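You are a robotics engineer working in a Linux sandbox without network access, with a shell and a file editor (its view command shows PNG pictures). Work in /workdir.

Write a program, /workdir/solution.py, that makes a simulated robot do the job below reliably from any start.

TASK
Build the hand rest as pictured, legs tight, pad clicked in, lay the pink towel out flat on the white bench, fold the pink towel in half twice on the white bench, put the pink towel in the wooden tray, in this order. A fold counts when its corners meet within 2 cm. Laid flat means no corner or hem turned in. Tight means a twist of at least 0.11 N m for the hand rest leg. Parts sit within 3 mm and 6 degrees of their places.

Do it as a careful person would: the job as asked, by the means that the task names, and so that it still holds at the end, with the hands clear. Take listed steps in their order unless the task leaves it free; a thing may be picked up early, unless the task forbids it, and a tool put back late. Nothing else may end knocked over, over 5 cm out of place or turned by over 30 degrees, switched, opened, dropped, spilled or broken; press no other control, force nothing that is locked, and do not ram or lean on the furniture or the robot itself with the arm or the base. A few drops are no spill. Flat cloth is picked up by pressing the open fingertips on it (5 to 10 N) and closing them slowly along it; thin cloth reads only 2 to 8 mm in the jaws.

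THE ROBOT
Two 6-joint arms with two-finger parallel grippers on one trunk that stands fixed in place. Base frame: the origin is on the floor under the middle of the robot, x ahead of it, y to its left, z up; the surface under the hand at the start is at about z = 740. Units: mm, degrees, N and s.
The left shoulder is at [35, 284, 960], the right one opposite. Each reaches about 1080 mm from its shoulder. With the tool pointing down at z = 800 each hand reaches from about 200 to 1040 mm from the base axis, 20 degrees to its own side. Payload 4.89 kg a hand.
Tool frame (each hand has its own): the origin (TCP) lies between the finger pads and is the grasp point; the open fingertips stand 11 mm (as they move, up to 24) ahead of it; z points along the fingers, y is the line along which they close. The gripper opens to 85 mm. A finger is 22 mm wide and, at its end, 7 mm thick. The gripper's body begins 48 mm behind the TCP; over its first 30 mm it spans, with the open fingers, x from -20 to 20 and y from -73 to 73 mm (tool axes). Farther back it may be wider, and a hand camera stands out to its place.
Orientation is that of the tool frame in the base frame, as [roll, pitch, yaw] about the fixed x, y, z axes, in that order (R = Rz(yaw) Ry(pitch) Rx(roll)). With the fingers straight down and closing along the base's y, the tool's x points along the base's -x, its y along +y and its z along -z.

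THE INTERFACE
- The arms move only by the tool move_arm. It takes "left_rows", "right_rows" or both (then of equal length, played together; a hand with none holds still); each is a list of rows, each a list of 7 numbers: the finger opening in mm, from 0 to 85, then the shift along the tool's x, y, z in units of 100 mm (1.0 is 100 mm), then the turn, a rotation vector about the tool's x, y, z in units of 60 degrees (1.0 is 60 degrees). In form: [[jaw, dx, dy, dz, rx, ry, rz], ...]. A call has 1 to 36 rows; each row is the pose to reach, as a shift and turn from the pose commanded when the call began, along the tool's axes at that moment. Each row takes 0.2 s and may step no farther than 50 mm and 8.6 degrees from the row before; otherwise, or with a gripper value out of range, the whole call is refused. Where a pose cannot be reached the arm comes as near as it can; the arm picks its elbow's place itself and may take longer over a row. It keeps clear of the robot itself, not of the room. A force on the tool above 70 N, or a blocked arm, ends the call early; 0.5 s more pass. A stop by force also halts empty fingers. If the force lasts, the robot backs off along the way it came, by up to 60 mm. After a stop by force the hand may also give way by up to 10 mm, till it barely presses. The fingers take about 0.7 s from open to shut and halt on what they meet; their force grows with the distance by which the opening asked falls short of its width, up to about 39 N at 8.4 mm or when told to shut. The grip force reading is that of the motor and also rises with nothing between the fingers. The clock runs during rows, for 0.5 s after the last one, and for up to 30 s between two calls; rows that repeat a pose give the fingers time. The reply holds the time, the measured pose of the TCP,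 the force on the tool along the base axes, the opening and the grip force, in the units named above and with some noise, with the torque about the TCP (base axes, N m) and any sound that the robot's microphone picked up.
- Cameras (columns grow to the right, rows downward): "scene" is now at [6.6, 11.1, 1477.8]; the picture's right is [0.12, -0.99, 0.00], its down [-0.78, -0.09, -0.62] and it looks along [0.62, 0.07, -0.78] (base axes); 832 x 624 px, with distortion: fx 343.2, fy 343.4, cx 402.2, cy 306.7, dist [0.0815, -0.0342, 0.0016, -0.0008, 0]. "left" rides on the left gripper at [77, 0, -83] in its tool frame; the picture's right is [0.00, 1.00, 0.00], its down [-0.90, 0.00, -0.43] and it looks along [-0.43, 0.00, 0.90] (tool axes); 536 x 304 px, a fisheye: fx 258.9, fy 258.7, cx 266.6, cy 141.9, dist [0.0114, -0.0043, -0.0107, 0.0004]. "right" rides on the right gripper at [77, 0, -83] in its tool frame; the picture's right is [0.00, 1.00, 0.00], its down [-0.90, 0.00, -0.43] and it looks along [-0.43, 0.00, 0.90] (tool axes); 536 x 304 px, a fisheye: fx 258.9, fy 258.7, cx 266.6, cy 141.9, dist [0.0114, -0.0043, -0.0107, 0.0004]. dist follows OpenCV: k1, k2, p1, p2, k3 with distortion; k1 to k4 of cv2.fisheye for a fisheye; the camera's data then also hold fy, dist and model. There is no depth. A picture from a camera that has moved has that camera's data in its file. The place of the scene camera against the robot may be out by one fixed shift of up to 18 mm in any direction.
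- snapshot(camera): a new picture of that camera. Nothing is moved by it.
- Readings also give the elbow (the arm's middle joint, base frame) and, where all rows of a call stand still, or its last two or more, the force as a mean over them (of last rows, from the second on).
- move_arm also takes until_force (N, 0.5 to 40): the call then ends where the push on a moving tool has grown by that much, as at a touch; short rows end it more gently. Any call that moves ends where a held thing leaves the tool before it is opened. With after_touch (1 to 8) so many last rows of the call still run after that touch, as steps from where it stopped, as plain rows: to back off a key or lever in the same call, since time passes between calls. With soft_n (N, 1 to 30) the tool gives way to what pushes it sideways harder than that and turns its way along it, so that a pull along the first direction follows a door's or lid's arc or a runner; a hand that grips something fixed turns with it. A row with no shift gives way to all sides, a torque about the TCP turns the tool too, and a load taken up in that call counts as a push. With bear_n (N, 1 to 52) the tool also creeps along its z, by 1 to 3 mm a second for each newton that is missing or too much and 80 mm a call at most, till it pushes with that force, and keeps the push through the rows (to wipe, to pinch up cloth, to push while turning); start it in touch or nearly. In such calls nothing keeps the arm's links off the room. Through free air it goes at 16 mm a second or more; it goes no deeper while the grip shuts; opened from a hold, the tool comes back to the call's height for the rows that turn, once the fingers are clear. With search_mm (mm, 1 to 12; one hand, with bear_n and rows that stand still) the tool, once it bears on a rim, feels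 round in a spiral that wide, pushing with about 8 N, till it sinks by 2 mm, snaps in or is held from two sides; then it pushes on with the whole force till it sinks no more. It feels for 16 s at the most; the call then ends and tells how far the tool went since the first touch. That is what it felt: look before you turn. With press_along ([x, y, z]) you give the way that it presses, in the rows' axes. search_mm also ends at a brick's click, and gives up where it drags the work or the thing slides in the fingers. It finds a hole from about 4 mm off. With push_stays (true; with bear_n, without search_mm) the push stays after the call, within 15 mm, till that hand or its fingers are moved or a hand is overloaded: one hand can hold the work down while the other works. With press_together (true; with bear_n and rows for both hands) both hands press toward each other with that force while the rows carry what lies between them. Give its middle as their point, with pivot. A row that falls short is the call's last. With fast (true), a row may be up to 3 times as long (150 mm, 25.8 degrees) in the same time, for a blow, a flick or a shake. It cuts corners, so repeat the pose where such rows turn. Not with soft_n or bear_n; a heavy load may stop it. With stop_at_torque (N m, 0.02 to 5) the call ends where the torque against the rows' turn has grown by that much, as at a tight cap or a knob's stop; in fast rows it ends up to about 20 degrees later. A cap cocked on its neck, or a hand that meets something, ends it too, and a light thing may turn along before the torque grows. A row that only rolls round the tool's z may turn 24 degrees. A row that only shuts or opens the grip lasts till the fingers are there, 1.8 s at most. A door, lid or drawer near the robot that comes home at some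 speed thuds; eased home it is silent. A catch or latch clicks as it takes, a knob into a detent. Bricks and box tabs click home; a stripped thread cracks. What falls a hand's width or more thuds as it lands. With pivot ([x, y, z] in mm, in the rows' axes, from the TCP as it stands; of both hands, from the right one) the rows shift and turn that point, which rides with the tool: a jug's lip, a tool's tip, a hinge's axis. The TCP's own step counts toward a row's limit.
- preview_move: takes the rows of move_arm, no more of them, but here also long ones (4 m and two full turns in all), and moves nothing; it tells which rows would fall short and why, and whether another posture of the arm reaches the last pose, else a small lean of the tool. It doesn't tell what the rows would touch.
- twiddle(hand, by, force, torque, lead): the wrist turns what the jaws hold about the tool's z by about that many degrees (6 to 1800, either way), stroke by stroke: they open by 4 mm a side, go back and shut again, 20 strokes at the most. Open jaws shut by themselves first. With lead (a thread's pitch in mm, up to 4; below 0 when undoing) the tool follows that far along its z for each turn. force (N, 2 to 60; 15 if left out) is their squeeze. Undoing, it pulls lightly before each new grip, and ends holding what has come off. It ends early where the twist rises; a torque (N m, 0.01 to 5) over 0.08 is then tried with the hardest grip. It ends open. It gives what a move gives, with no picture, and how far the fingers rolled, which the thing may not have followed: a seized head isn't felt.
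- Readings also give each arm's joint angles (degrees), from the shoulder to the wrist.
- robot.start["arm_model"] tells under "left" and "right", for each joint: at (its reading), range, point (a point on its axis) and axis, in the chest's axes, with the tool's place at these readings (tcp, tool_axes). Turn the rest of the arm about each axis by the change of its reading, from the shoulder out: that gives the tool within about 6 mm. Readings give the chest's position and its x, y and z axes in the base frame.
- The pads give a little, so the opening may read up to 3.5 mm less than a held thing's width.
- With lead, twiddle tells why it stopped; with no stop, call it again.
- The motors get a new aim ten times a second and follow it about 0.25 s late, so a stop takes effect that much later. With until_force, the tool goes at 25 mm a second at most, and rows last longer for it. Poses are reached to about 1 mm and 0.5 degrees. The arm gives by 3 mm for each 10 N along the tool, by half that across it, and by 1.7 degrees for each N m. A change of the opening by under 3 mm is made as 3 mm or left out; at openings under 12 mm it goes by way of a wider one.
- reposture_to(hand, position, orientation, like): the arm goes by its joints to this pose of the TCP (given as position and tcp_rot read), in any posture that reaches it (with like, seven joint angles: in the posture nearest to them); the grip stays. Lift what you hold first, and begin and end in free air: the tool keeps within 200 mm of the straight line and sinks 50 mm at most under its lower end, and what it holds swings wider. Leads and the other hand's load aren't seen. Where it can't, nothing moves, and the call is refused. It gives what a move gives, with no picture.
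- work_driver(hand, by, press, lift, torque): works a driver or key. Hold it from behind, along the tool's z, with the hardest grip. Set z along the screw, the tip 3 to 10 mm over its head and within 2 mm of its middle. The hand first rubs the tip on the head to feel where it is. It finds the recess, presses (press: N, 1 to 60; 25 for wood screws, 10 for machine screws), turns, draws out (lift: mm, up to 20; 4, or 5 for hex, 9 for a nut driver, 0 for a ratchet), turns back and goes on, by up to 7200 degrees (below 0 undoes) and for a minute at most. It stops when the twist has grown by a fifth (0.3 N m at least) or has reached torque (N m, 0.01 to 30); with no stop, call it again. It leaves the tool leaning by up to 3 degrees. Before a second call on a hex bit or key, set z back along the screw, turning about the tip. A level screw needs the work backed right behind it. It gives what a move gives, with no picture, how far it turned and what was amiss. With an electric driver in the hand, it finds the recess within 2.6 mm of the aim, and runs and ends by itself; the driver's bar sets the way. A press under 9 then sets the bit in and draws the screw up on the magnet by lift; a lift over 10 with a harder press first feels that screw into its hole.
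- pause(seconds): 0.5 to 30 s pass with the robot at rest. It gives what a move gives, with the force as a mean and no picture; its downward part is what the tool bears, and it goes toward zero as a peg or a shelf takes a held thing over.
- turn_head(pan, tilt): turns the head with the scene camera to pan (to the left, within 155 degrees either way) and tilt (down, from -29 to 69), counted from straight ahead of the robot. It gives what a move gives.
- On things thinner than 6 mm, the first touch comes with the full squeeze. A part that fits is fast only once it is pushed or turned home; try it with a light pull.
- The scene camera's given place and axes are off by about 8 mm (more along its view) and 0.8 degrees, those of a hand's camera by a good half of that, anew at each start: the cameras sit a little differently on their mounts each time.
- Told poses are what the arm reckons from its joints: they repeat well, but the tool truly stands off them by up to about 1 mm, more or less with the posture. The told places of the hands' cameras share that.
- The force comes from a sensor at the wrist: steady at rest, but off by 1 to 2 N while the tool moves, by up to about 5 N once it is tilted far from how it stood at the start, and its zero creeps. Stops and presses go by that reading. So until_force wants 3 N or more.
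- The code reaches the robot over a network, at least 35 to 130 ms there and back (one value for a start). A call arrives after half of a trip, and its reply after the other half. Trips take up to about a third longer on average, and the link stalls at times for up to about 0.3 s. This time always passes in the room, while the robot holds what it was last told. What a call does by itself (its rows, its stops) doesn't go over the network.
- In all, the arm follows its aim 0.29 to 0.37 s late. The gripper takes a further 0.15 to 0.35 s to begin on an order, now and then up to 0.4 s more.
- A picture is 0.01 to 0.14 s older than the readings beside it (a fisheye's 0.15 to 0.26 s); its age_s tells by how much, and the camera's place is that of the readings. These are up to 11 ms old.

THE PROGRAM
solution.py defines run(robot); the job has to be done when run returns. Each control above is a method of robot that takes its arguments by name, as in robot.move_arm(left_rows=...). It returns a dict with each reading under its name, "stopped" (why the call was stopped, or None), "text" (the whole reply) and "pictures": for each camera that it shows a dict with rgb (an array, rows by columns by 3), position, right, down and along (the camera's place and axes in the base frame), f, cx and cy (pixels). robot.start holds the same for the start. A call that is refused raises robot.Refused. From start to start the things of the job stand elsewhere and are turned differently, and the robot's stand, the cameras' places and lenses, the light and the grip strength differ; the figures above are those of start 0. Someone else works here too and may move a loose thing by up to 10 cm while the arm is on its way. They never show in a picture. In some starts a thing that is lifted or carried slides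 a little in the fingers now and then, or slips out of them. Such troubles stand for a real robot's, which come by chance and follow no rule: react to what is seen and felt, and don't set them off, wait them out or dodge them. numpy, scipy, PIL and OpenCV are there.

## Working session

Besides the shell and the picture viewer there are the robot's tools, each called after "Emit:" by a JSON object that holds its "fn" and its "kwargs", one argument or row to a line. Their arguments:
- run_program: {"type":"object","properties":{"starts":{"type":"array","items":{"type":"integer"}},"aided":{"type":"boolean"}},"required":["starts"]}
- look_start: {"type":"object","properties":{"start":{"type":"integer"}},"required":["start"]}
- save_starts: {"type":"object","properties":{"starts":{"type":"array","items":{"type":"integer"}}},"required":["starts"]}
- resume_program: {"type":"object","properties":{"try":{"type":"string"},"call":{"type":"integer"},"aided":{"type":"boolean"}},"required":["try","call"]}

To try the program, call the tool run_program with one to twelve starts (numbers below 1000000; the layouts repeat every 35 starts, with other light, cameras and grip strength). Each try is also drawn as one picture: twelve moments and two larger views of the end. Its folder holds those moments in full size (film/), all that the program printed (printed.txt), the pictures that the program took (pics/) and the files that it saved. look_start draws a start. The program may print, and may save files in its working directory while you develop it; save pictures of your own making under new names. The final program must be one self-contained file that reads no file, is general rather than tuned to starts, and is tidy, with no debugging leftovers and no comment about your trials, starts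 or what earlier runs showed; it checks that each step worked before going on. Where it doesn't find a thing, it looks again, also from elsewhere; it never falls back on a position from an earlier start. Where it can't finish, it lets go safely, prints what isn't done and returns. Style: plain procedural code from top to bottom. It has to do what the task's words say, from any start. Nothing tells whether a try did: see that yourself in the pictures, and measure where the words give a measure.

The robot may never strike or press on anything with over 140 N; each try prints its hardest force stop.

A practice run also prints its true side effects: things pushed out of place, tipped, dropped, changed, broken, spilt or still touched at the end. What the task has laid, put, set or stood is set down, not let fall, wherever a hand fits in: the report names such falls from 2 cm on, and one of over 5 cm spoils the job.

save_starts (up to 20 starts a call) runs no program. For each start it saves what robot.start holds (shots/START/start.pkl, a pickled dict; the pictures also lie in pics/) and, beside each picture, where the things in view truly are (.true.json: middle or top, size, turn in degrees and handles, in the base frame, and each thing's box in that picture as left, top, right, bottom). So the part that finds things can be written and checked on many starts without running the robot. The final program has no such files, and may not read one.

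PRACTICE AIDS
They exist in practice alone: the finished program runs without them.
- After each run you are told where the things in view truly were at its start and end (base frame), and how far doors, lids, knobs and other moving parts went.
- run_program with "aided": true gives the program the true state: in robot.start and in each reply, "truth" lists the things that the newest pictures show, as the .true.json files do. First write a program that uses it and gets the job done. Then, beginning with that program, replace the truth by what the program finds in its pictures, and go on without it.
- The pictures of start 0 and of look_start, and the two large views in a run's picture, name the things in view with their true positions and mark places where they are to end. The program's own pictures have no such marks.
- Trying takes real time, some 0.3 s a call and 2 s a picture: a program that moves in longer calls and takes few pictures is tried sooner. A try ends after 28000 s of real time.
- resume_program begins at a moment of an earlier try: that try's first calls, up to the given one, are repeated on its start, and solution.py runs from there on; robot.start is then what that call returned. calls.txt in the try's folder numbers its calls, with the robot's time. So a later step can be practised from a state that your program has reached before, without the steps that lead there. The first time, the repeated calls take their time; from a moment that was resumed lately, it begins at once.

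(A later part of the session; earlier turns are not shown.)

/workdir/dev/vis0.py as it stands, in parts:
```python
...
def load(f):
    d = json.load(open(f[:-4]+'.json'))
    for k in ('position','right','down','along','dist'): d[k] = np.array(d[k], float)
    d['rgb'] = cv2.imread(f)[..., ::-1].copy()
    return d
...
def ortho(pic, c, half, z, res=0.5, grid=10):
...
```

Emit:
{"fn": "run_program", "kwargs": {
  "starts": [3,4,5,6,8,13],
  "aided": true
}}

```text
start 3: the program ran to its end; ended at 83 s after 40 calls; force stops 0; side effects: none; picture: runs/006_start3/film.png
truly, at the start (base frame, mm): hand rest deck middle [545.0, -247.0, 754.0], turned 0.0 degrees; hand rest leg middle [347.0, -138.0, 780.0], turned -117.0 degrees; hand rest leg middle [338.0, -262.0, 780.0], turned 152.0 degrees; wrist pad middle [447.0, -351.0, 762.0], turned 0.0 degrees; pink towel middle [468.0, 66.0, 767.0], its own corners [[388.0, 154.0, 743.0], [528.0, 73.0, 743.0], [381.0, -12.0, 743.0], [447.0, 192.0, 750.0]], 23% lying open; white bench top [695.0, 90.0, 740.0], turned 90.0 degrees; wooden tray top [489.0, 362.0, 746.0], turned -105.0 degrees; wooden tray middle [489.0, 362.0, 754.0], turned -105.0 degrees; hand rest base middle [545.0, -153.0, 756.0], turned 0.0 degrees; purple work board middle [500.0, -245.0, 747.0], turned -90.0 degrees; leaflet middle [856.0, 429.0, 873.0], turned -96.0 degrees
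truly, at the end (base frame, mm): hand rest deck middle [545.0, -247.0, 754.0], turned 0.0 degrees; hand rest leg middle [347.0, -138.0, 780.0], turned -117.0 degrees; hand rest leg middle [338.0, -262.0, 780.0], turned 152.0 degrees; wrist pad middle [447.0, -351.0, 762.0], turned 0.0 degrees; pink towel middle [610.0, 67.0, 745.0], its own corners [[794.0, -74.0, 756.0], [452.0, 70.0, 755.0], [418.0, 187.0, 743.0], [791.0, 182.0, 743.0]], 80% lying open; white bench top [695.0, 90.0, 740.0], turned 90.0 degrees; wooden tray top [489.0, 362.0, 746.0], turned -105.0 degrees; purple work board middle [500.0, -245.0, 747.0], turned -90.0 degrees; hand rest base middle [545.0, -153.0, 756.0], turned 0.0 degrees; wooden tray middle [489.0, 362.0, 754.0], turned -105.0 degrees
6, -19.9, 179.9] F [2.0, 0.6, 0.7] T [-0.09, 0.06, -0.03] w 4.0 26.0 []
   TRUE pink towel [515.0, 165.0, 931.0]    [[749.0, 172.0, 1000.0], [450.0, 198.0, 795.0], [276.0, 173.0, 1002.0], [575.0, 176.0, 820.0]] 0.19 1002.0 {}
   TRUE pink towel [517.0, -43.0, 747.0]    [[751.0, -90.0, 743.0], [452.0, 114.0, 751.0], [281.0, -95.0, 740.0], [583.0, 71.0, 746.0]] 0.6 761.0 {}
bear t 55.2 real 306 [583.2, 48.1, 767.6] [-179.6, -0.3, 135.9] F [0.5, 0.3, 5.2] T [0.0, 0.23, -0.02] w 39.9 0.6 []
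bear t 55.2 real 306 [729.2, -89.4, 767.6] [-179.9, 0.2, 136.1] F [-0.8, 0.2, 5.9] T [-0.09, 0.05, 0.01] w 40.7 1.0 []
pinch t 62.6 real 355 [583.7, 47.9, 769.3] [-179.7, 0.0, 135.9] F [-1.0, 0.0, 5.9] T [0.01, 0.04, -0.01] w 6.7 3.8 []
pinch t 62.6 real 366 [729.7, -90.3, 769.5] [180.0, 0.3, 136.1] F [0.1, 0.1, 6.4] T [-0.06, 0.06, 0.01] w 6.3 10.2 []
edge t 67.2 real 402 [350.4, 143.5, 1158.7] [-179.8, -0.2, 90.2] F [1.2, 0.3, -0.2] T [-0.05, 0.16, 0.06] w 4.0 25.8 []
edge t 67.2 real 402 [350.2, -26.0, 1158.5] [-179.8, -0.1, 90.2] F [0.6, 0.5, -0.8] T [-0.07, 0.08, 0.08] w 4.4 25.7 []
   TRUE pink towel [358.0, 65.0, 972.0]    [[352.0, -43.0, 1133.0], [301.0, 32.0, 817.0], [296.0, 151.0, 790.0], [351.0, 158.0, 1137.0]] 0.11 1148.0 {}
stretch t 70.5 real 425 [350.4, 173.2, 1159.0] [-179.8, -0.1, 90.2] F [0.5, -1.7, -0.3] T [-0.09, 0.04, 0.07] w 4.4 25.8 ["stopped in row 12 (left hand): the force on the tool changed by as much as was asked; the commanded pose now lies on the row's line, as far along as the tool got"]
stretch t 70.5 real 425 [350.4, -55.3, 1159.0] [-179.8, -0.2, 90.2] F [-0.3, 2.1, -0.3] T [0.04, -0.05, 0.09] w 4.4 25.7 ["stopped in row 12 (left hand): the force on the tool changed by as much as was asked; the commanded pose now lies on the row's line, as far along as the tool got"]
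   TRUE pink towel [341.0, 67.0, 980.0]    [[352.0, -72.0, 1133.0], [256.0, 1.0, 833.0], [298.0, 172.0, 790.0], [351.0, 187.0, 1137.0]] 0.11 1148.0 {}
laid t 76.0 real 459 [769.7, 173.4, 770.4] [-179.8, -0.1, 90.1] F [-1.2, -1.8, 0.2] T [-0.14, -0.14, 0.07] w 4.4 25.6 []
laid t 76.0 real 459 [769.9, -56.4, 771.0] [-179.8, -0.3, 90.3] F [-0.3, 2.6, 1.8] T [0.08, 0.09, 0.09] w 4.4 25.1 []
   TRUE pink towel [610.0, 68.0, 745.0]    [[772.0, -73.0, 745.0], [452.0, 70.0, 755.0], [418.0, 187.0, 743.0], [770.0, 188.0, 748.0]] 0.75 762.0 {}
   TRUE pink towel [610.0, 67.0, 745.0]    [[794.0, -74.0, 756.0], [452.0, 70.0, 755.0], [418.0, 187.0, 743.0], [791.0, 182.0, 743.0]] 0.8 765.0 {}

start 4: the program ran to its end; ended at 84 s after 40 calls; force stops 0; side effects: none; picture: runs/006_start4/film.png
truly, at the start (base frame, mm): hand rest deck middle [545.0, -197.0, 754.0], turned 0.0 degrees; hand rest leg middle [412.0, -180.0, 780.0], turned -95.0 degrees; hand rest leg middle [364.0, -75.0, 780.0], turned -13.0 degrees; wrist pad middle [429.0, -339.0, 761.0], turned -4.0 degrees; pink towel middle [432.0, 165.0, 768.0], its own corners [[358.0, 259.0, 743.0], [489.0, 191.0, 743.0], [366.0, 64.0, 743.0], [462.0, 239.0, 784.0]], 18% lying open; white bench top [695.0, 140.0, 740.0], turned 90.0 degrees; wooden tray top [504.0, 504.0, 746.0], turned -108.0 degrees; hand rest base middle [545.0, -103.0, 756.0], turned 0.0 degrees; purple work board middle [500.0, -195.0, 747.0], turned -90.0 degrees; wooden tray middle [504.0, 504.0, 754.0], turned -108.0 degrees; leaflet middle [902.0, 418.0, 873.0], turned -100.0 degrees
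truly, at the end (base frame, mm): hand rest deck middle [545.0, -197.0, 754.0], turned 0.0 degrees; hand rest leg middle [412.0, -180.0, 780.0], turned -95.0 degrees; hand rest leg middle [364.0, -75.0, 780.0], turned -13.0 degrees; wrist pad middle [429.0, -339.0, 761.0], turned -4.0 degrees; pink towel middle [623.0, 167.0, 744.0], its own corners [[442.0, 315.0, 743.0], [808.0, 289.0, 766.0], [800.0, 19.0, 744.0], [431.0, 36.0, 743.0]], 99% lying open; white bench top [695.0, 140.0, 740.0], turned 90.0 degrees; wooden tray top [504.0, 504.0, 746.0], turned -108.0 degrees; purple work board middle [500.0, -195.0, 747.0], turned -90.0 degrees; hand rest base middle [545.0, -103.0, 756.0], turned 0.0 degrees; wooden tray middle [504.0, 504.0, 754.0], turned -108.0 degrees; leaflet middle [914.0, 420.0, 873.0], turned -98.0 degrees
 []
   TRUE pink towel [547.0, 266.0, 898.0]    [[756.0, 268.0, 999.0], [482.0, 258.0, 769.0], [348.0, 263.0, 1007.0], [593.0, 278.0, 807.0]] 0.27 1007.0 {}
stretch t 42.7 real 236 [730.3, 262.4, 1008.1] [179.8, -19.8, 10.0] F [-0.3, -0.6, -0.4] T [0.12, 0.09, 0.16] w 3.9 33.9 []
stretch t 42.7 real 236 [300.3, 263.6, 1007.0] [-179.8, -19.9, -180.0] F [1.0, 0.0, -0.8] T [0.02, 0.05, 0.0] w 6.4 4.6 []
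   TRUE pink towel [514.0, 266.0, 931.0]    [[756.0, 268.0, 999.0], [456.0, 267.0, 798.0], [278.0, 264.0, 1008.0], [566.0, 264.0, 823.0]] 0.2 1008.0 {}
   TRUE pink towel [516.0, 59.0, 746.0]    [[759.0, 1.0, 747.0], [453.0, 204.0, 760.0], [282.0, 0.0, 756.0], [567.0, 184.0, 743.0]] 0.59 762.0 {}
bear t 57.0 real 300 [453.2, 182.0, 765.7] [-179.9, 0.0, 50.1] F [-0.1, 0.7, 3.2] T [-0.08, -0.01, 0.01] w 40.0 0.2 []
bear t 57.0 real 300 [303.8, 2.0, 765.7] [-179.6, -0.2, -130.0] F [-1.3, -0.4, 4.7] T [-0.09, -0.13, -0.01] w 39.5 0.2 []
pinch t 63.8 real 344 [454.3, 181.8, 767.9] [180.0, -0.2, 49.7] F [1.4, 1.2, 5.6] T [-0.1, 0.01, 0.01] w 7.6 24.7 []
pinch t 63.8 real 354 [304.1, 2.5, 767.1] [-179.7, -0.1, -130.1] F [0.9, -1.3, 6.7] T [0.02, -0.12, -0.01] w 5.9 6.2 []
edge t 67.5 real 384 [350.3, 239.4, 1157.8] [-179.7, 0.1, 90.0] F [0.7, -0.1, -0.7] T [0.01, 0.09, -0.11] w 4.8 33.8 []
edge t 67.5 real 384 [351.0, 67.3, 1157.5] [179.8, 0.2, -89.9] F [0.1, 0.2, -1.2] T [-0.03, 0.02, -0.01] w 5.6 4.8 []
   TRUE pink towel [358.0, 161.0, 971.0]    [[434.0, 278.0, 805.0], [349.0, 249.0, 1141.0], [350.0, 52.0, 1147.0], [390.0, 39.0, 804.0]] 0.12 1156.0 {}
stretch t 70.8 real 408 [351.0, 274.1, 1157.3] [-179.7, 0.1, 90.0] F [0.4, -0.8, -0.1] T [0.01, 0.04, -0.1] w 4.8 33.5 []
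stretch t 70.8 real 408 [351.0, 33.1, 1156.9] [179.8, 0.3, -89.9] F [-0.5, 0.8, -0.5] T [-0.04, -0.06, -0.02] w 5.6 5.2 []
   TRUE pink towel [354.0, 164.0, 977.0]    [[374.0, 306.0, 794.0], [349.0, 284.0, 1140.0], [349.0, 17.0, 1147.0], [379.0, 35.0, 798.0]] 0.08 1155.0 {}
laid t 76.2 real 445 [769.0, 275.0, 772.5] [-179.7, 0.1, 90.2] F [-4.6, -0.1, 15.2] T [-0.07, 0.1, 0.0] w 5.3 34.0 []
laid t 76.2 real 445 [769.1, 33.9, 767.4] [179.7, 0.3, -89.9] F [-1.8, 0.2, 3.6] T [0.04, -0.03, -0.02] w 5.6 5.4 []
   TRUE pink towel [618.0, 166.0, 744.0]    [[437.0, 313.0, 743.0], [769.0, 286.0, 755.0], [768.0, 19.0, 757.0], [430.0, 33.0, 743.0]] 0.92 766.0 {}
   TRUE pink towel [623.0, 167.0, 744.0]    [[442.0, 315.0, 743.0], [808.0, 289.0, 766.0], [800.0, 19.0, 744.0], [431.0, 36.0, 743.0]] 0.99 769.0 {}

start 5: the program ran to its end; ended at 89 s after 40 calls; force stops 0; side effects: none; picture: runs/006_start5/film.png
truly, at the start (base frame, mm): hand rest deck middle [545.0, -247.0, 754.0], turned 0.0 degrees; hand rest leg middle [415.0, -151.0, 780.0], turned -154.0 degrees; hand rest leg middle [362.0, -260.0, 780.0], turned 89.0 degrees; wrist pad middle [476.0, -326.0, 762.0], turned -179.0 degrees; pink towel middle [467.0, 148.0, 768.0], its own corners [[403.0, 237.0, 743.0], [520.0, 153.0, 743.0], [387.0, 107.0, 743.0], [473.0, 269.0, 746.0]], 22% lying open; white bench top [695.0, 90.0, 740.0], turned 90.0 degrees; wooden tray top [475.0, 437.0, 746.0], turned -104.0 degrees; leaflet middle [802.0, 430.0, 873.0], turned -96.0 degrees; purple work board middle [500.0, -245.0, 747.0], turned -90.0 degrees; hand rest base middle [545.0, -153.0, 756.0], turned 0.0 degrees; wooden tray middle [475.0, 437.0, 754.0], turned -104.0 degrees
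truly, at the end (base frame, mm): hand rest deck middle [545.0, -247.0, 754.0], turned 0.0 degrees; hand rest leg middle [415.0, -151.0, 780.0], turned -154.0 degrees; hand rest leg middle [362.0, -260.0, 780.0], turned 89.0 degrees; wrist pad middle [476.0, -326.0, 762.0], turned -179.0 degrees; pink towel middle [662.0, 179.0, 749.0], its own corners [[785.0, -14.0, 743.0], [719.0, 305.0, 743.0], [461.0, 282.0, 744.0], [781.0, 212.0, 743.0]], 53% lying open; white bench top [695.0, 90.0, 740.0], turned 90.0 degrees; wooden tray top [475.0, 437.0, 746.0], turned -104.0 degrees; purple work board middle [500.0, -245.0, 747.0], turned -90.0 degrees; hand rest base middle [545.0, -153.0, 756.0], turned 0.0 degrees; wooden tray middle [475.0, 437.0, 754.0], turned -104.0 degrees; leaflet middle [820.0, 435.0, 873.0], turned -92.0 degrees
6, 179.8] F [3.7, 1.2, -0.6] T [-0.15, 0.12, 0.05] w 6.4 6.1 []
   TRUE pink towel [500.0, 205.0, 941.0]    [[755.0, 206.0, 974.0], [439.0, 217.0, 793.0], [280.0, 221.0, 1002.0], [566.0, 210.0, 847.0]] 0.18 1002.0 {}
   TRUE pink towel [504.0, -7.0, 748.0]    [[741.0, -29.0, 743.0], [439.0, 153.0, 743.0], [268.0, -51.0, 745.0], [567.0, 82.0, 746.0]] 0.56 771.0 {}
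bear t 57.0 real 302 [571.2, 60.5, 768.3] [180.0, -0.1, 147.1] F [0.2, 0.8, 4.9] T [-0.11, 0.1, -0.01] w 40.0 0.0 []
bear t 57.0 real 302 [718.6, -34.4, 765.4] [-179.9, 0.4, 147.2] F [-0.3, -0.2, 6.2] T [-0.11, 0.22, -0.02] w 40.5 0.9 []
pinch t 68.9 real 378 [570.9, 59.9, 769.6] [179.9, 0.1, 147.1] F [-0.9, 0.0, 6.8] T [-0.05, -0.02, -0.02] w 6.4 19.1 []
pinch t 68.9 real 388 [719.1, -34.6, 767.8] [-179.8, 0.4, 147.2] F [1.7, -0.7, 5.8] T [0.02, 0.07, 0.0] w 6.4 12.5 []
edge t 73.5 real 425 [349.9, 183.8, 1158.6] [-179.9, -0.1, 90.1] F [-0.5, -0.3, -1.1] T [0.02, -0.06, 0.07] w 6.4 18.7 []
edge t 73.5 real 425 [349.2, 10.7, 1156.4] [180.0, -0.2, 90.2] F [1.0, 0.4, 0.0] T [-0.05, 0.12, 0.1] w 4.4 32.9 []
   TRUE pink towel [347.0, 165.0, 1036.0]    [[351.0, -7.0, 1133.0], [390.0, 141.0, 1035.0], [319.0, 268.0, 835.0], [352.0, 197.0, 1135.0]] 0.18 1148.0 {}
stretch t 75.5 real 441 [350.8, 195.3, 1157.9] [-179.9, 0.0, 90.1] F [-0.2, -1.9, -0.6] T [-0.06, -0.02, 0.05] w 6.4 18.9 ["stopped in row 6 (right hand): the force on the tool changed by as much as was asked; the commanded pose now lies on the row's line, as far along as the tool got"]
stretch t 75.5 real 441 [348.3, -0.3, 1156.3] [179.9, -0.3, 90.1] F [0.5, 1.9, -0.7] T [0.04, 0.06, 0.06] w 4.4 32.5 ["stopped in row 6 (right hand): the force on the tool changed by as much as was asked; the commanded pose now lies on the row's line, as far along as the tool got"]
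   TRUE pink towel [344.0, 173.0, 1033.0]    [[350.0, -18.0, 1132.0], [402.0, 158.0, 1035.0], [287.0, 270.0, 837.0], [353.0, 209.0, 1134.0]] 0.16 1147.0 {}
laid t 81.0 real 475 [769.2, 195.2, 771.2] [-179.8, -0.2, 90.1] F [-2.1, -2.2, 2.5] T [0.09, -0.09, 0.09] w 6.4 18.6 []
laid t 81.0 real 475 [770.3, -0.3, 770.9] [180.0, -0.4, 90.1] F [-0.7, 1.2, 3.4] T [0.09, 0.07, 0.08] w 4.4 32.5 []
   TRUE pink towel [670.0, 179.0, 749.0]    [[772.0, -17.0, 747.0], [718.0, 305.0, 743.0], [465.0, 270.0, 743.0], [771.0, 209.0, 748.0]] 0.48 777.0 {}
   TRUE pink towel [662.0, 179.0, 749.0]    [[785.0, -14.0, 743.0], [719.0, 305.0, 743.0], [461.0, 282.0, 744.0], [781.0, 212.0, 743.0]] 0.53 776.0 {}

start 6: the program ran to its end; ended at 88 s after 40 calls; force stops 2, the hardest at 70 N; side effects: none; picture: runs/006_start6/film.png
truly, at the start (base frame, mm): hand rest deck middle [445.0, -297.0, 754.0], turned 0.0 degrees; hand rest leg middle [232.0, -243.0, 780.0], turned 58.0 degrees; hand rest leg middle [305.0, -206.0, 780.0], turned 95.0 degrees; wrist pad middle [445.0, -385.0, 762.0], turned 0.0 degrees; pink towel middle [386.0, 30.0, 765.0], its own corners [[301.0, 115.0, 743.0], [424.0, 39.0, 742.0], [307.0, -58.0, 745.0], [421.0, 144.0, 745.0]], 24% lying open; white bench top [595.0, 40.0, 740.0], turned 90.0 degrees; wooden tray top [382.0, 307.0, 746.0], turned -79.0 degrees; purple work board middle [400.0, -295.0, 747.0], turned -90.0 degrees; hand rest base middle [445.0, -203.0, 756.0], turned 0.0 degrees; leaflet middle [805.0, 363.0, 873.0], turned -84.0 degrees; wooden tray middle [382.0, 307.0, 754.0], turned -79.0 degrees
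truly, at the end (base frame, mm): hand rest deck middle [445.0, -297.0, 754.0], turned 0.0 degrees; hand rest leg middle [232.0, -243.0, 780.0], turned 58.0 degrees; hand rest leg middle [305.0, -206.0, 780.0], turned 95.0 degrees; wrist pad middle [445.0, -385.0, 762.0], turned 0.0 degrees; pink towel middle [532.0, -54.0, 745.0], its own corners [[334.0, 60.0, 743.0], [706.0, 78.0, 744.0], [727.0, -164.0, 762.0], [364.0, -115.0, 754.0]], 83% lying open; white bench top [595.0, 40.0, 740.0], turned 90.0 degrees; wooden tray top [382.0, 307.0, 746.0], turned -79.0 degrees; purple work board middle [400.0, -295.0, 747.0], turned -90.0 degrees; hand rest base middle [445.0, -203.0, 756.0], turned 0.0 degrees; wooden tray middle [382.0, 307.0, 754.0], turned -79.0 degrees
.1, -148.4, 766.9] [179.8, 0.2, -128.2] F [2.7, 2.3, 2.9] T [-0.2, 0.25, 0.01] w 5.3 7.4 ['stops so far: 1, the hardest at 70 N', 'stopped in row 4 (right hand): the force on the tool passed its limit at 70 N (the readings are from after the stop); the commanded pose is now the measured one']
edge t 74.9 real 412 [368.1, 39.6, 768.3] [-179.9, 0.2, 51.7] F [-0.3, -0.5, 1.6] T [0.08, -0.07, 0.02] w 5.7 6.8 ['stops so far: 2, the hardest at 70 N', 'stopped in row 1 (right hand): the force on the tool passed its limit at 70 N (the readings are from after the stop); the commanded pose is now the measured one']
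edge t 74.9 real 412 [218.3, -149.4, 765.0] [179.7, 0.0, -128.2] F [0.7, 0.4, 0.4] T [-0.03, 0.07, -0.01] w 5.3 7.1 ['stops so far: 2, the hardest at 70 N', 'stopped in row 1 (right hand): the force on the tool passed its limit at 70 N (the readings are from after the stop); the commanded pose is now the measured one']
   TRUE pink towel [430.0, -78.0, 748.0]    [[665.0, -119.0, 752.0], [377.0, 53.0, 747.0], [208.0, -161.0, 751.0], [504.0, 47.0, 743.0]] 0.53 766.0 {}
stretch t 75.7 real 422 [368.1, 39.5, 768.3] [-180.0, 0.2, 51.7] F [-0.5, -0.3, 1.6] T [0.05, -0.08, 0.01] w 5.7 7.6 ['stops so far: 2, the hardest at 70 N', "stopped in row 1 (right hand): the force on the tool changed by as much as was asked; the commanded pose now lies on the row's line, as far along as the tool got"]
stretch t 75.7 real 422 [218.4, -149.4, 764.5] [179.7, -0.1, -128.2] F [0.0, 0.5, 0.3] T [-0.06, -0.02, 0.0] w 5.3 7.5 ['stops so far: 2, the hardest at 70 N', "stopped in row 1 (right hand): the force on the tool changed by as much as was asked; the commanded pose now lies on the row's line, as far along as the tool got"]
   TRUE pink towel [430.0, -78.0, 748.0]    [[665.0, -119.0, 752.0], [377.0, 53.0, 747.0], [209.0, -161.0, 751.0], [504.0, 47.0, 743.0]] 0.53 766.0 {}
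laid t 82.7 real 461 [670.4, 40.0, 770.0] [-179.9, 0.3, 51.8] F [-1.2, -0.4, 0.7] T [0.04, -0.13, 0.04] w 5.7 7.4 ['stops so far: 2, the hardest at 70 N']
laid t 82.7 real 461 [669.5, -148.8, 770.2] [179.6, -0.1, -128.2] F [-0.7, 0.4, 1.0] T [-0.06, -0.02, 0.02] w 5.3 7.1 ['stops so far: 2, the hardest at 70 N']
   TRUE pink towel [528.0, -55.0, 747.0]    [[334.0, 61.0, 743.0], [679.0, 53.0, 748.0], [660.0, -160.0, 757.0], [364.0, -114.0, 755.0]] 0.72 791.0 {}
   TRUE pink towel [532.0, -54.0, 745.0]    [[334.0, 60.0, 743.0], [706.0, 78.0, 744.0], [727.0, -164.0, 762.0], [364.0, -115.0, 754.0]] 0.83 769.0 {}

start 8: the program ran to its end; ended at 83 s after 40 calls; force stops 0; side effects: none; picture: runs/006_start8/film.png
truly, at the start (base frame, mm): hand rest deck middle [545.0, -147.0, 754.0], turned 0.0 degrees; hand rest leg middle [353.0, -61.0, 780.0], turned 144.0 degrees; hand rest leg middle [403.0, -79.0, 780.0], turned -135.0 degrees; wrist pad middle [545.0, -235.0, 762.0], turned 0.0 degrees; pink towel middle [531.0, 248.0, 767.0], its own corners [[478.0, 350.0, 743.0], [591.0, 257.0, 743.0], [446.0, 207.0, 743.0], [534.0, 370.0, 746.0]], 20% lying open; white bench top [695.0, 190.0, 740.0], turned 90.0 degrees; wooden tray top [505.0, 545.0, 746.0], turned -101.0 degrees; hand rest base middle [545.0, -53.0, 756.0], turned 0.0 degrees; purple work board middle [500.0, -145.0, 747.0], turned -90.0 degrees; wooden tray middle [505.0, 545.0, 754.0], turned -101.0 degrees; leaflet middle [856.0, 559.0, 873.0], turned -92.0 degrees
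truly, at the end (base frame, mm): hand rest deck middle [545.0, -147.0, 754.0], turned 0.0 degrees; hand rest leg middle [353.0, -61.0, 780.0], turned 144.0 degrees; hand rest leg middle [403.0, -79.0, 780.0], turned -135.0 degrees; wrist pad middle [545.0, -235.0, 762.0], turned 0.0 degrees; pink towel middle [626.0, 211.0, 743.0], its own corners [[434.0, 344.0, 744.0], [802.0, 350.0, 747.0], [818.0, 81.0, 744.0], [452.0, 66.0, 746.0]], 98% lying open; white bench top [695.0, 190.0, 740.0], turned 90.0 degrees; wooden tray top [505.0, 545.0, 746.0], turned -101.0 degrees; purple work board middle [500.0, -145.0, 747.0], turned -90.0 degrees; hand rest base middle [545.0, -53.0, 756.0], turned 0.0 degrees; wooden tray middle [505.0, 545.0, 754.0], turned -101.0 degrees; leaflet middle [856.0, 559.0, 873.0], turned -92.0 degrees
RUE pink towel [550.0, 316.0, 891.0]    [[758.0, 322.0, 993.0], [476.0, 317.0, 761.0], [342.0, 317.0, 1002.0], [579.0, 323.0, 827.0]] 0.25 1002.0 {}
stretch t 42.3 real 248 [729.2, 314.2, 1006.6] [179.8, -19.7, 9.8] F [-0.8, 0.8, -0.9] T [-0.1, 0.03, -0.05] w 5.5 5.0 []
stretch t 42.3 real 248 [300.3, 315.4, 1007.2] [-179.7, -20.2, 179.8] F [2.3, -0.9, -1.3] T [0.13, 0.18, -0.06] w 5.9 5.2 []
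   TRUE pink towel [516.0, 314.0, 925.0]    [[758.0, 321.0, 993.0], [449.0, 320.0, 791.0], [273.0, 317.0, 1002.0], [586.0, 326.0, 805.0]] 0.18 1002.0 {}
   TRUE pink towel [517.0, 116.0, 748.0]    [[752.0, 73.0, 751.0], [455.0, 261.0, 748.0], [278.0, 53.0, 755.0], [597.0, 237.0, 746.0]] 0.53 768.0 {}
bear t 57.3 real 321 [454.9, 238.7, 765.2] [179.8, 0.0, 49.3] F [-1.0, 0.2, 5.5] T [-0.12, -0.12, 0.0] w 40.7 0.5 []
bear t 57.3 real 321 [299.7, 55.0, 765.0] [180.0, -0.3, -130.2] F [0.6, -0.6, 0.2] T [0.1, 0.07, 0.01] w 40.0 0.2 []
pinch t 61.5 real 344 [454.9, 238.9, 767.1] [179.6, 0.1, 49.2] F [0.0, -0.6, 4.8] T [-0.11, -0.06, -0.05] w 4.1 29.1 []
pinch t 61.5 real 354 [300.0, 55.0, 764.4] [180.0, 0.1, -130.2] F [-0.1, -0.9, 5.6] T [0.01, 0.0, 0.0] w 7.8 20.7 []
edge t 65.6 real 380 [352.1, 288.6, 1158.5] [-179.7, -0.2, 90.0] F [0.2, 0.4, -0.5] T [-0.08, 0.05, -0.08] w 4.1 28.8 []
edge t 65.6 real 380 [351.5, 121.3, 1156.9] [-180.0, -0.2, -90.3] F [0.2, 0.1, -0.3] T [-0.03, 0.03, -0.11] w 4.4 28.8 []
   TRUE pink towel [351.0, 219.0, 974.0]    [[309.0, 349.0, 800.0], [351.0, 303.0, 1143.0], [352.0, 108.0, 1143.0], [268.0, 109.0, 826.0]] 0.16 1153.0 {}
stretch t 68.9 real 403 [351.6, 323.5, 1158.8] [-179.7, -0.2, 90.2] F [0.2, 0.0, 0.1] T [-0.06, 0.05, -0.05] w 4.1 28.6 []
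stretch t 68.9 real 403 [351.4, 86.8, 1157.5] [-180.0, -0.2, -90.3] F [0.2, 0.0, 0.3] T [0.01, 0.02, -0.08] w 4.4 28.3 []
   TRUE pink towel [352.0, 214.0, 982.0]    [[323.0, 350.0, 797.0], [350.0, 338.0, 1144.0], [352.0, 73.0, 1144.0], [291.0, 85.0, 819.0]] 0.13 1154.0 {}
laid t 74.5 real 439 [770.7, 325.6, 769.9] [-179.6, -0.1, 90.2] F [-2.7, -0.5, 10.4] T [-0.11, 0.18, -0.04] w 4.1 29.5 []
laid t 74.5 real 439 [769.7, 84.9, 767.2] [179.9, -0.1, -89.9] F [-0.3, 0.6, 2.6] T [0.1, 0.12, -0.06] w 4.4 28.9 []
   TRUE pink towel [623.0, 211.0, 744.0]    [[433.0, 344.0, 743.0], [769.0, 340.0, 756.0], [771.0, 71.0, 754.0], [452.0, 65.0, 746.0]] 0.87 763.0 {}
   TRUE pink towel [626.0, 211.0, 743.0]    [[434.0, 344.0, 744.0], [802.0, 350.0, 747.0], [818.0, 81.0, 744.0], [452.0, 66.0, 746.0]] 0.98 749.0 {}

start 13: the program ran to its end; ended at 84 s after 40 calls; force stops 0; side effects: none; picture: runs/006_start13/film.png
truly, at the start (base frame, mm): hand rest deck middle [545.0, -147.0, 754.0], turned 0.0 degrees; hand rest leg middle [367.0, -184.0, 780.0], turned -60.0 degrees; hand rest leg middle [377.0, -63.0, 780.0], turned 155.0 degrees; wrist pad middle [545.0, -235.0, 762.0], turned 0.0 degrees; pink towel middle [438.0, 238.0, 766.0], its own corners [[356.0, 332.0, 743.0], [488.0, 263.0, 743.0], [380.0, 113.0, 745.0], [449.0, 349.0, 743.0]], 21% lying open; white bench top [695.0, 190.0, 740.0], turned 90.0 degrees; wooden tray top [495.0, 567.0, 746.0], turned -81.0 degrees; hand rest base middle [545.0, -53.0, 756.0], turned 0.0 degrees; purple work board middle [500.0, -145.0, 747.0], turned -90.0 degrees; wooden tray middle [495.0, 567.0, 754.0], turned -81.0 degrees; leaflet middle [839.0, 551.0, 873.0], turned -86.0 degrees
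truly, at the end (base frame, mm): hand rest deck middle [545.0, -147.0, 754.0], turned 0.0 degrees; hand rest leg middle [367.0, -184.0, 780.0], turned -60.0 degrees; hand rest leg middle [377.0, -63.0, 780.0], turned 155.0 degrees; wrist pad middle [545.0, -235.0, 762.0], turned 0.0 degrees; pink towel middle [665.0, 304.0, 747.0], its own corners [[779.0, 102.0, 745.0], [732.0, 469.0, 744.0], [465.0, 413.0, 743.0], [781.0, 331.0, 749.0]], 59% lying open; white bench top [695.0, 190.0, 740.0], turned 90.0 degrees; wooden tray top [495.0, 567.0, 746.0], turned -81.0 degrees; purple work board middle [500.0, -145.0, 747.0], turned -90.0 degrees; hand rest base middle [545.0, -53.0, 756.0], turned 0.0 degrees; wooden tray middle [495.0, 567.0, 754.0], turned -81.0 degrees; leaflet middle [845.0, 554.0, 873.0], turned -84.0 degrees
9.8, -19.6, 179.9] F [1.3, -0.1, -0.4] T [0.04, 0.02, 0.01] w 6.3 6.6 []
   TRUE pink towel [512.0, 325.0, 930.0]    [[756.0, 334.0, 996.0], [444.0, 348.0, 787.0], [275.0, 327.0, 1002.0], [575.0, 329.0, 820.0]] 0.2 1002.0 {}
   TRUE pink towel [517.0, 110.0, 746.0]    [[754.0, 66.0, 745.0], [445.0, 271.0, 744.0], [284.0, 53.0, 741.0], [580.0, 215.0, 745.0]] 0.61 761.0 {}
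bear t 57.5 real 338 [582.7, 192.8, 768.7] [-179.6, 0.1, 139.4] F [-0.4, -0.1, 3.9] T [0.0, 0.07, 0.01] w 40.0 1.0 []
bear t 57.5 real 338 [732.1, 65.8, 766.9] [-179.7, 0.3, 139.5] F [0.0, -0.1, 2.8] T [0.0, 0.05, -0.01] w 40.7 0.5 []
pinch t 65.7 real 381 [582.3, 192.5, 770.2] [-179.8, -0.1, 139.4] F [-0.8, -0.2, 7.0] T [0.0, 0.02, 0.0] w 5.9 26.8 []
pinch t 65.7 real 391 [732.3, 65.5, 767.0] [-179.6, 0.3, 139.5] F [-0.6, -0.3, 6.2] T [-0.05, 0.05, 0.0] w 6.7 6.0 []
edge t 70.2 real 421 [349.4, 304.9, 1157.0] [-179.9, 0.1, 90.2] F [-0.3, -0.3, -0.6] T [0.05, -0.06, 0.08] w 5.9 25.5 []
edge t 70.2 real 421 [348.2, 130.8, 1156.6] [179.9, -0.2, 90.1] F [0.5, -0.1, 0.0] T [0.0, 0.06, 0.03] w 6.3 3.9 []
   TRUE pink towel [344.0, 282.0, 1030.0]    [[351.0, 115.0, 1136.0], [383.0, 275.0, 1028.0], [313.0, 367.0, 830.0], [351.0, 320.0, 1132.0]] 0.17 1146.0 {}
stretch t 72.5 real 441 [349.9, 321.0, 1157.1] [-179.9, 0.1, 90.2] F [-0.1, -1.2, -0.3] T [0.0, -0.01, 0.09] w 5.9 26.4 ["stopped in row 8 (right hand): the force on the tool changed by as much as was asked; the commanded pose now lies on the row's line, as far along as the tool got"]
stretch t 72.5 real 441 [347.8, 113.9, 1157.0] [179.9, -0.3, 90.1] F [0.0, 1.2, 0.3] T [-0.02, -0.03, 0.0] w 6.3 3.1 ["stopped in row 8 (right hand): the force on the tool changed by as much as was asked; the commanded pose now lies on the row's line, as far along as the tool got"]
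   TRUE pink towel [346.0, 293.0, 1033.0]    [[350.0, 99.0, 1136.0], [385.0, 289.0, 1030.0], [307.0, 382.0, 831.0], [352.0, 336.0, 1132.0]] 0.16 1146.0 {}
laid t 77.9 real 477 [769.9, 319.9, 771.6] [-179.8, 0.2, 90.1] F [-1.3, -1.8, 2.5] T [0.05, 0.1, 0.07] w 5.9 25.8 []
laid t 77.9 real 477 [770.7, 113.9, 771.0] [180.0, -0.4, 90.0] F [-0.9, 0.7, 1.1] T [0.04, -0.06, -0.03] w 4.4 34.5 []
   TRUE pink towel [673.0, 303.0, 747.0]    [[773.0, 98.0, 750.0], [733.0, 469.0, 744.0], [469.0, 404.0, 743.0], [772.0, 334.0, 747.0]] 0.56 772.0 {}
   TRUE pink towel [665.0, 304.0, 747.0]    [[779.0, 102.0, 745.0], [732.0, 469.0, 744.0], [465.0, 413.0, 743.0], [781.0, 331.0, 749.0]] 0.59 770.0 {}
```

```bash
cd /workdir; for R in $(ls -d runs/006*); do echo $R; ls -l --time-style=full-iso $R/printed.txt $R/solution.py | cut -c30-; done; cat runs/006_start3/printed.txt | cut -c1-300
```

```text
runs/006_start13
 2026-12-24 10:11:46.747671122 +0000 runs/006_start13/printed.txt
 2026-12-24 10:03:16.777730128 +0000 runs/006_start13/solution.py
runs/006_start3
 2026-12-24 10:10:38.671668251 +0000 runs/006_start3/printed.txt
 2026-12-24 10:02:23.163647351 +0000 runs/006_start3/solution.py
runs/006_start4
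 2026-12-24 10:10:30.791667919 +0000 runs/006_start4/printed.txt
 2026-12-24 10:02:23.073973767 +0000 runs/006_start4/solution.py
runs/006_start5
 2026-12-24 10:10:57.759669056 +0000 runs/006_start5/printed.txt
 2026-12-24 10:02:23.387263991 +0000 runs/006_start5/solution.py
runs/006_start6
 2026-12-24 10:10:59.359669124 +0000 runs/006_start6/printed.txt
 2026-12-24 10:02:42.738441272 +0000 runs/006_start6/solution.py
runs/006_start8
 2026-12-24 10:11:42.311670935 +0000 runs/006_start8/printed.txt
 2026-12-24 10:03:42.119223054 +0000 runs/006_start8/solution.py
lane 300.0 60.23342314112642 340.46684628225285
bear t 4.0 real 10 [402.7, 137.5, 766.3] [179.9, -0.1, 132.4] F [-0.1, 0.2, 1.6] T [0.0, -0.05, 0.02] w 40.7 0.7 []
pinch t 12.2 real 49 [403.1, 137.4, 767.3] [179.8, 0.3, 132.5] F [0.7, 1.7, 6.3] T [-0.04, -0.1, 0.01] w 6.3 9.7 []
hang t 17.7 real 83 [371.7, 60.1, 1248.1] [179.9, 0.2, 9.9] F [0.3, 0.6, -0.5] T [-0.06, 0.01, 0.1] w 4.8 26.0 []
   TRUE pink towel [351.0, 49.0, 1018.0]    [[386.0, 62.0, 1236.0], [413.0, 40.0, 890.0], [378.0, 103.0, 796.0], [410.0, 48.0, 1030.0]] 0.1 1238.0 {}
strip t 22.8 real 118 [789.4, 59.1, 795.8] [-179.7, -19.6, 9.7] F [-1.6, 0.6, -0.3] T [-0.09, -0.19, 0.03] w 4.8 25.5 []
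   TRUE pink towel [591.0, 40.0, 756.0]    [[807.0, 62.0, 790.0], [544.0, 41.0, 743.0], [392.0, 107.0, 746.0], [649.0, 41.0, 743.0]] 0.39 790.0 {}
bear t 29.0 real 160 [414.2, 104.9, 766.1] [-179.9, -0.1, 173.8] F [-0.3, -0.4, 2.9] T [0.01, -0.02, 0.02] w 39.9 0.2 []
pinch t 33.6 real 181 [414.1, 105.3, 767.3] [179.7, -0.1, 173.8] F [1.3, 0.1, 5.4] T [-0.06, -0.05, 0.05] w 4.4 26.3 []
diag t 36.6 real 208 [731.4, 168.7, 1005.8] [-179.7, -19.6, 9.7] F [0.2, -0.9, -1.2] T [0.12, 0.04, 0.12] w 4.8 25.9 []
diag t 36.6 real 208 [369.8, 170.8, 1007.2] [-179.6, -20.0, 179.9] F [0.7, 0.0, 0.6] T [-0.02, 0.0, -0.08] w 4.0 25.5 []
   TRUE pink towel [548.0, 168.0, 898.0]    [[749.0, 172.0, 1000.0], [477.0, 198.0, 764.0], [346.0, 172.0, 1003.0], [605.0, 188.0, 804.0]] 0.23 1003.0 {}
stretch t 40.4 real 232 [731.3, 168.6, 1005.7] [-179.7, -19.6, 9.7] F [-0.7, -0.6, -1.0] T [0.07, 0.06, 0.1] w 4.8 25.0 []
stretch t 40.4 real 232 [299.7, 171.0, 1007.0] [-179.6, -19.9, 179.9] F [2.0, 0.6, 0.7] T [-0.09, 0.06, -0.03] w 4.0 26.0 []
   TRUE pink towel [515.0, 165.0, 931.0]    [[749.0, 172.0, 1000.0], [450.0, 198.0, 795.0], [276.0, 173.0, 1002.0], [575.0, 176.0, 820.0]] 0.19 1002.0 {}
   TRUE pink towel [517.0, -43.0, 747.0]    [[751.0, -90.0, 743.0], [452.0, 114.0, 751.0], [281.0, -95.0, 740.0], [583.0, 71.0, 746.0]] 0.6 761.0 {}
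bear t 55.2 real 306 [583.2, 48.1, 767.6] [-179.6, -0.3, 135.9] F [0.5, 0.3, 5.2] T [0.0, 0.23, -0.02] w 39.9 0.6 []
bear t 55.2 real 306 [729.2, -89.4, 767.6] [-179.9, 0.2, 136.1] F [-0.8, 0.2, 5.9] T [-0.09, 0.05, 0.01] w 40.7 1.0 []
pinch t 62.6 real 355 [583.7, 47.9, 769.3] [-179.7, 0.0, 135.9] F [-1.0, 0.0, 5.9] T [0.01, 0.04, -0.01] w 6.7 3.8 []
pinch t 62.6 real 366 [729.7, -90.3, 769.5] [180.0, 0.3, 136.1] F [0.1, 0.1, 6.4] T [-0.06, 0.06, 0.01] w 6.3 10.2 []
edge t 67.2 real 402 [350.4, 143.5, 1158.7] [-179.8, -0.2, 90.2] F [1.2, 0.3, -0.2] T [-0.05, 0.16, 0.06] w 4.0 25.8 []
edge t 67.2 real 402 [350.2, -26.0, 1158.5] [-179.8, -0.1, 90.2] F [0.6, 0.5, -0.8] T [-0.07, 0.08, 0.08] w 4.4 25.7 []
   TRUE pink towel [358.0, 65.0, 972.0]    [[352.0, -43.0, 1133.0], [301.0, 32.0, 817.0], [296.0, 151.0, 790.0], [351.0, 158.0, 1137.0]] 0.11 1148.0 {}
stretch t 70.5 real 425 [350.4, 173.2, 1159.0] [-179.8, -0.1, 90.2] F [0.5, -1.7, -0.3] T [-0.09, 0.04, 0.07] w 4.4 25.8 ["stopped in row 12 (left hand): the force on the tool changed by as much as was asked; the commanded pose now lies on the row's line, as far along as the tool got"]
stretch t 70.5 real 425 [350.4, -55.3, 1159.0] [-179.8, -0.2, 90.2] F [-0.3, 2.1, -0.3] T [0.04, -0.05, 0.09] w 4.4 25.7 ["stopped in row 12 (left hand): the force on the tool changed by as much as was asked; the commanded pose now lies on the row's line, as far along as the tool got"]
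   TRUE pink towel [341.0, 67.0, 980.0]    [[352.0, -72.0, 1133.0], [256.0, 1.0, 833.0], [298.0, 172.0, 790.0], [351.0, 187.0, 1137.0]] 0.11 1148.0 {}
laid t 76.0 real 459 [769.7, 173.4, 770.4] [-179.8, -0.1, 90.1] F [-1.2, -1.8, 0.2] T [-0.14, -0.14, 0.07] w 4.4 25.6 []
laid t 76.0 real 459 [769.9, -56.4, 771.0] [-179.8, -0.3, 90.3] F [-0.3, 2.6, 1.8] T [0.08, 0.09, 0.09] w 4.4 25.1 []
   TRUE pink towel [610.0, 68.0, 745.0]    [[772.0, -73.0, 745.0], [452.0, 70.0, 755.0], [418.0, 187.0, 743.0], [770.0, 188.0, 748.0]] 0.75 762.0 {}
   TRUE pink towel [610.0, 67.0, 745.0]    [[794.0, -74.0, 756.0], [452.0, 70.0, 755.0], [418.0, 187.0, 743.0], [791.0, 182.0, 743.0]] 0.8 765.0 {}
```

```bash
cd /workdir; for s in 3 4 5 8 13 6; do P=runs/006_start$s/pics; ls $P/*.png | xargs -n1 basename | tr '\n' ' ' | sed 's/.png//g'; echo; done | head -2; cat > dev/pick.py <<'EOF'
#!/usr/bin/env python3
# pick.py runglob cam idx...
import sys, glob, re
for r in sorted(glob.glob(sys.argv[1]), key=lambda s: [int(x) for x in re.findall(r'\d+', s)]):
    fs = sorted(glob.glob(f'{r}/pics/*_{sys.argv[2]}.png'), key=lambda f: int(f.split('/')[-1].split('_')[0]))
    for i in sys.argv[3:]:
        if -len(fs) <= int(i) < len(fs): print(fs[int(i)])
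EOF
chmod +x dev/pick.py; python3 -c "
import sys,glob; sys.path.insert(0,'dev')
from vis0 import *
rows=[]
for s in (3,4,5,8,13,6):
    t=json.load(open(f'shots/{s}/pics/000_scene.true.json'))['things']; b=[x for x in t if x['name'].startswith('purple')][0]['centre']
    L=sorted(glob.glob(f'runs/006_start{s}/pics/*_left.png')); Sc=sorted(glob.glob(f'runs/006_start{s}/pics/*_scene.png'))
    rows.append(np.vstack([ortho(load(f),(b[0]+50,b[1]+320),(300,240),744,1.5,0) for f in (Sc[2],L[-3],L[-1])]))
cv2.imwrite('w/a.png',np.hstack(rows))
"
```

```text
000_left 000_right 000_scene 005_left 008_scene 012_right 013_scene 018_right 020_scene 022_scene 028_left 029_scene 034_left 035_right 037_scene 039_scene 042_scene 047_left 048_scene 
000_left 000_right 000_scene 005_left 008_scene 012_right 013_scene 018_right 020_scene 022_scene 028_left 029_scene 034_left 035_right 037_scene 039_scene 042_scene 047_left 048_scene 
```

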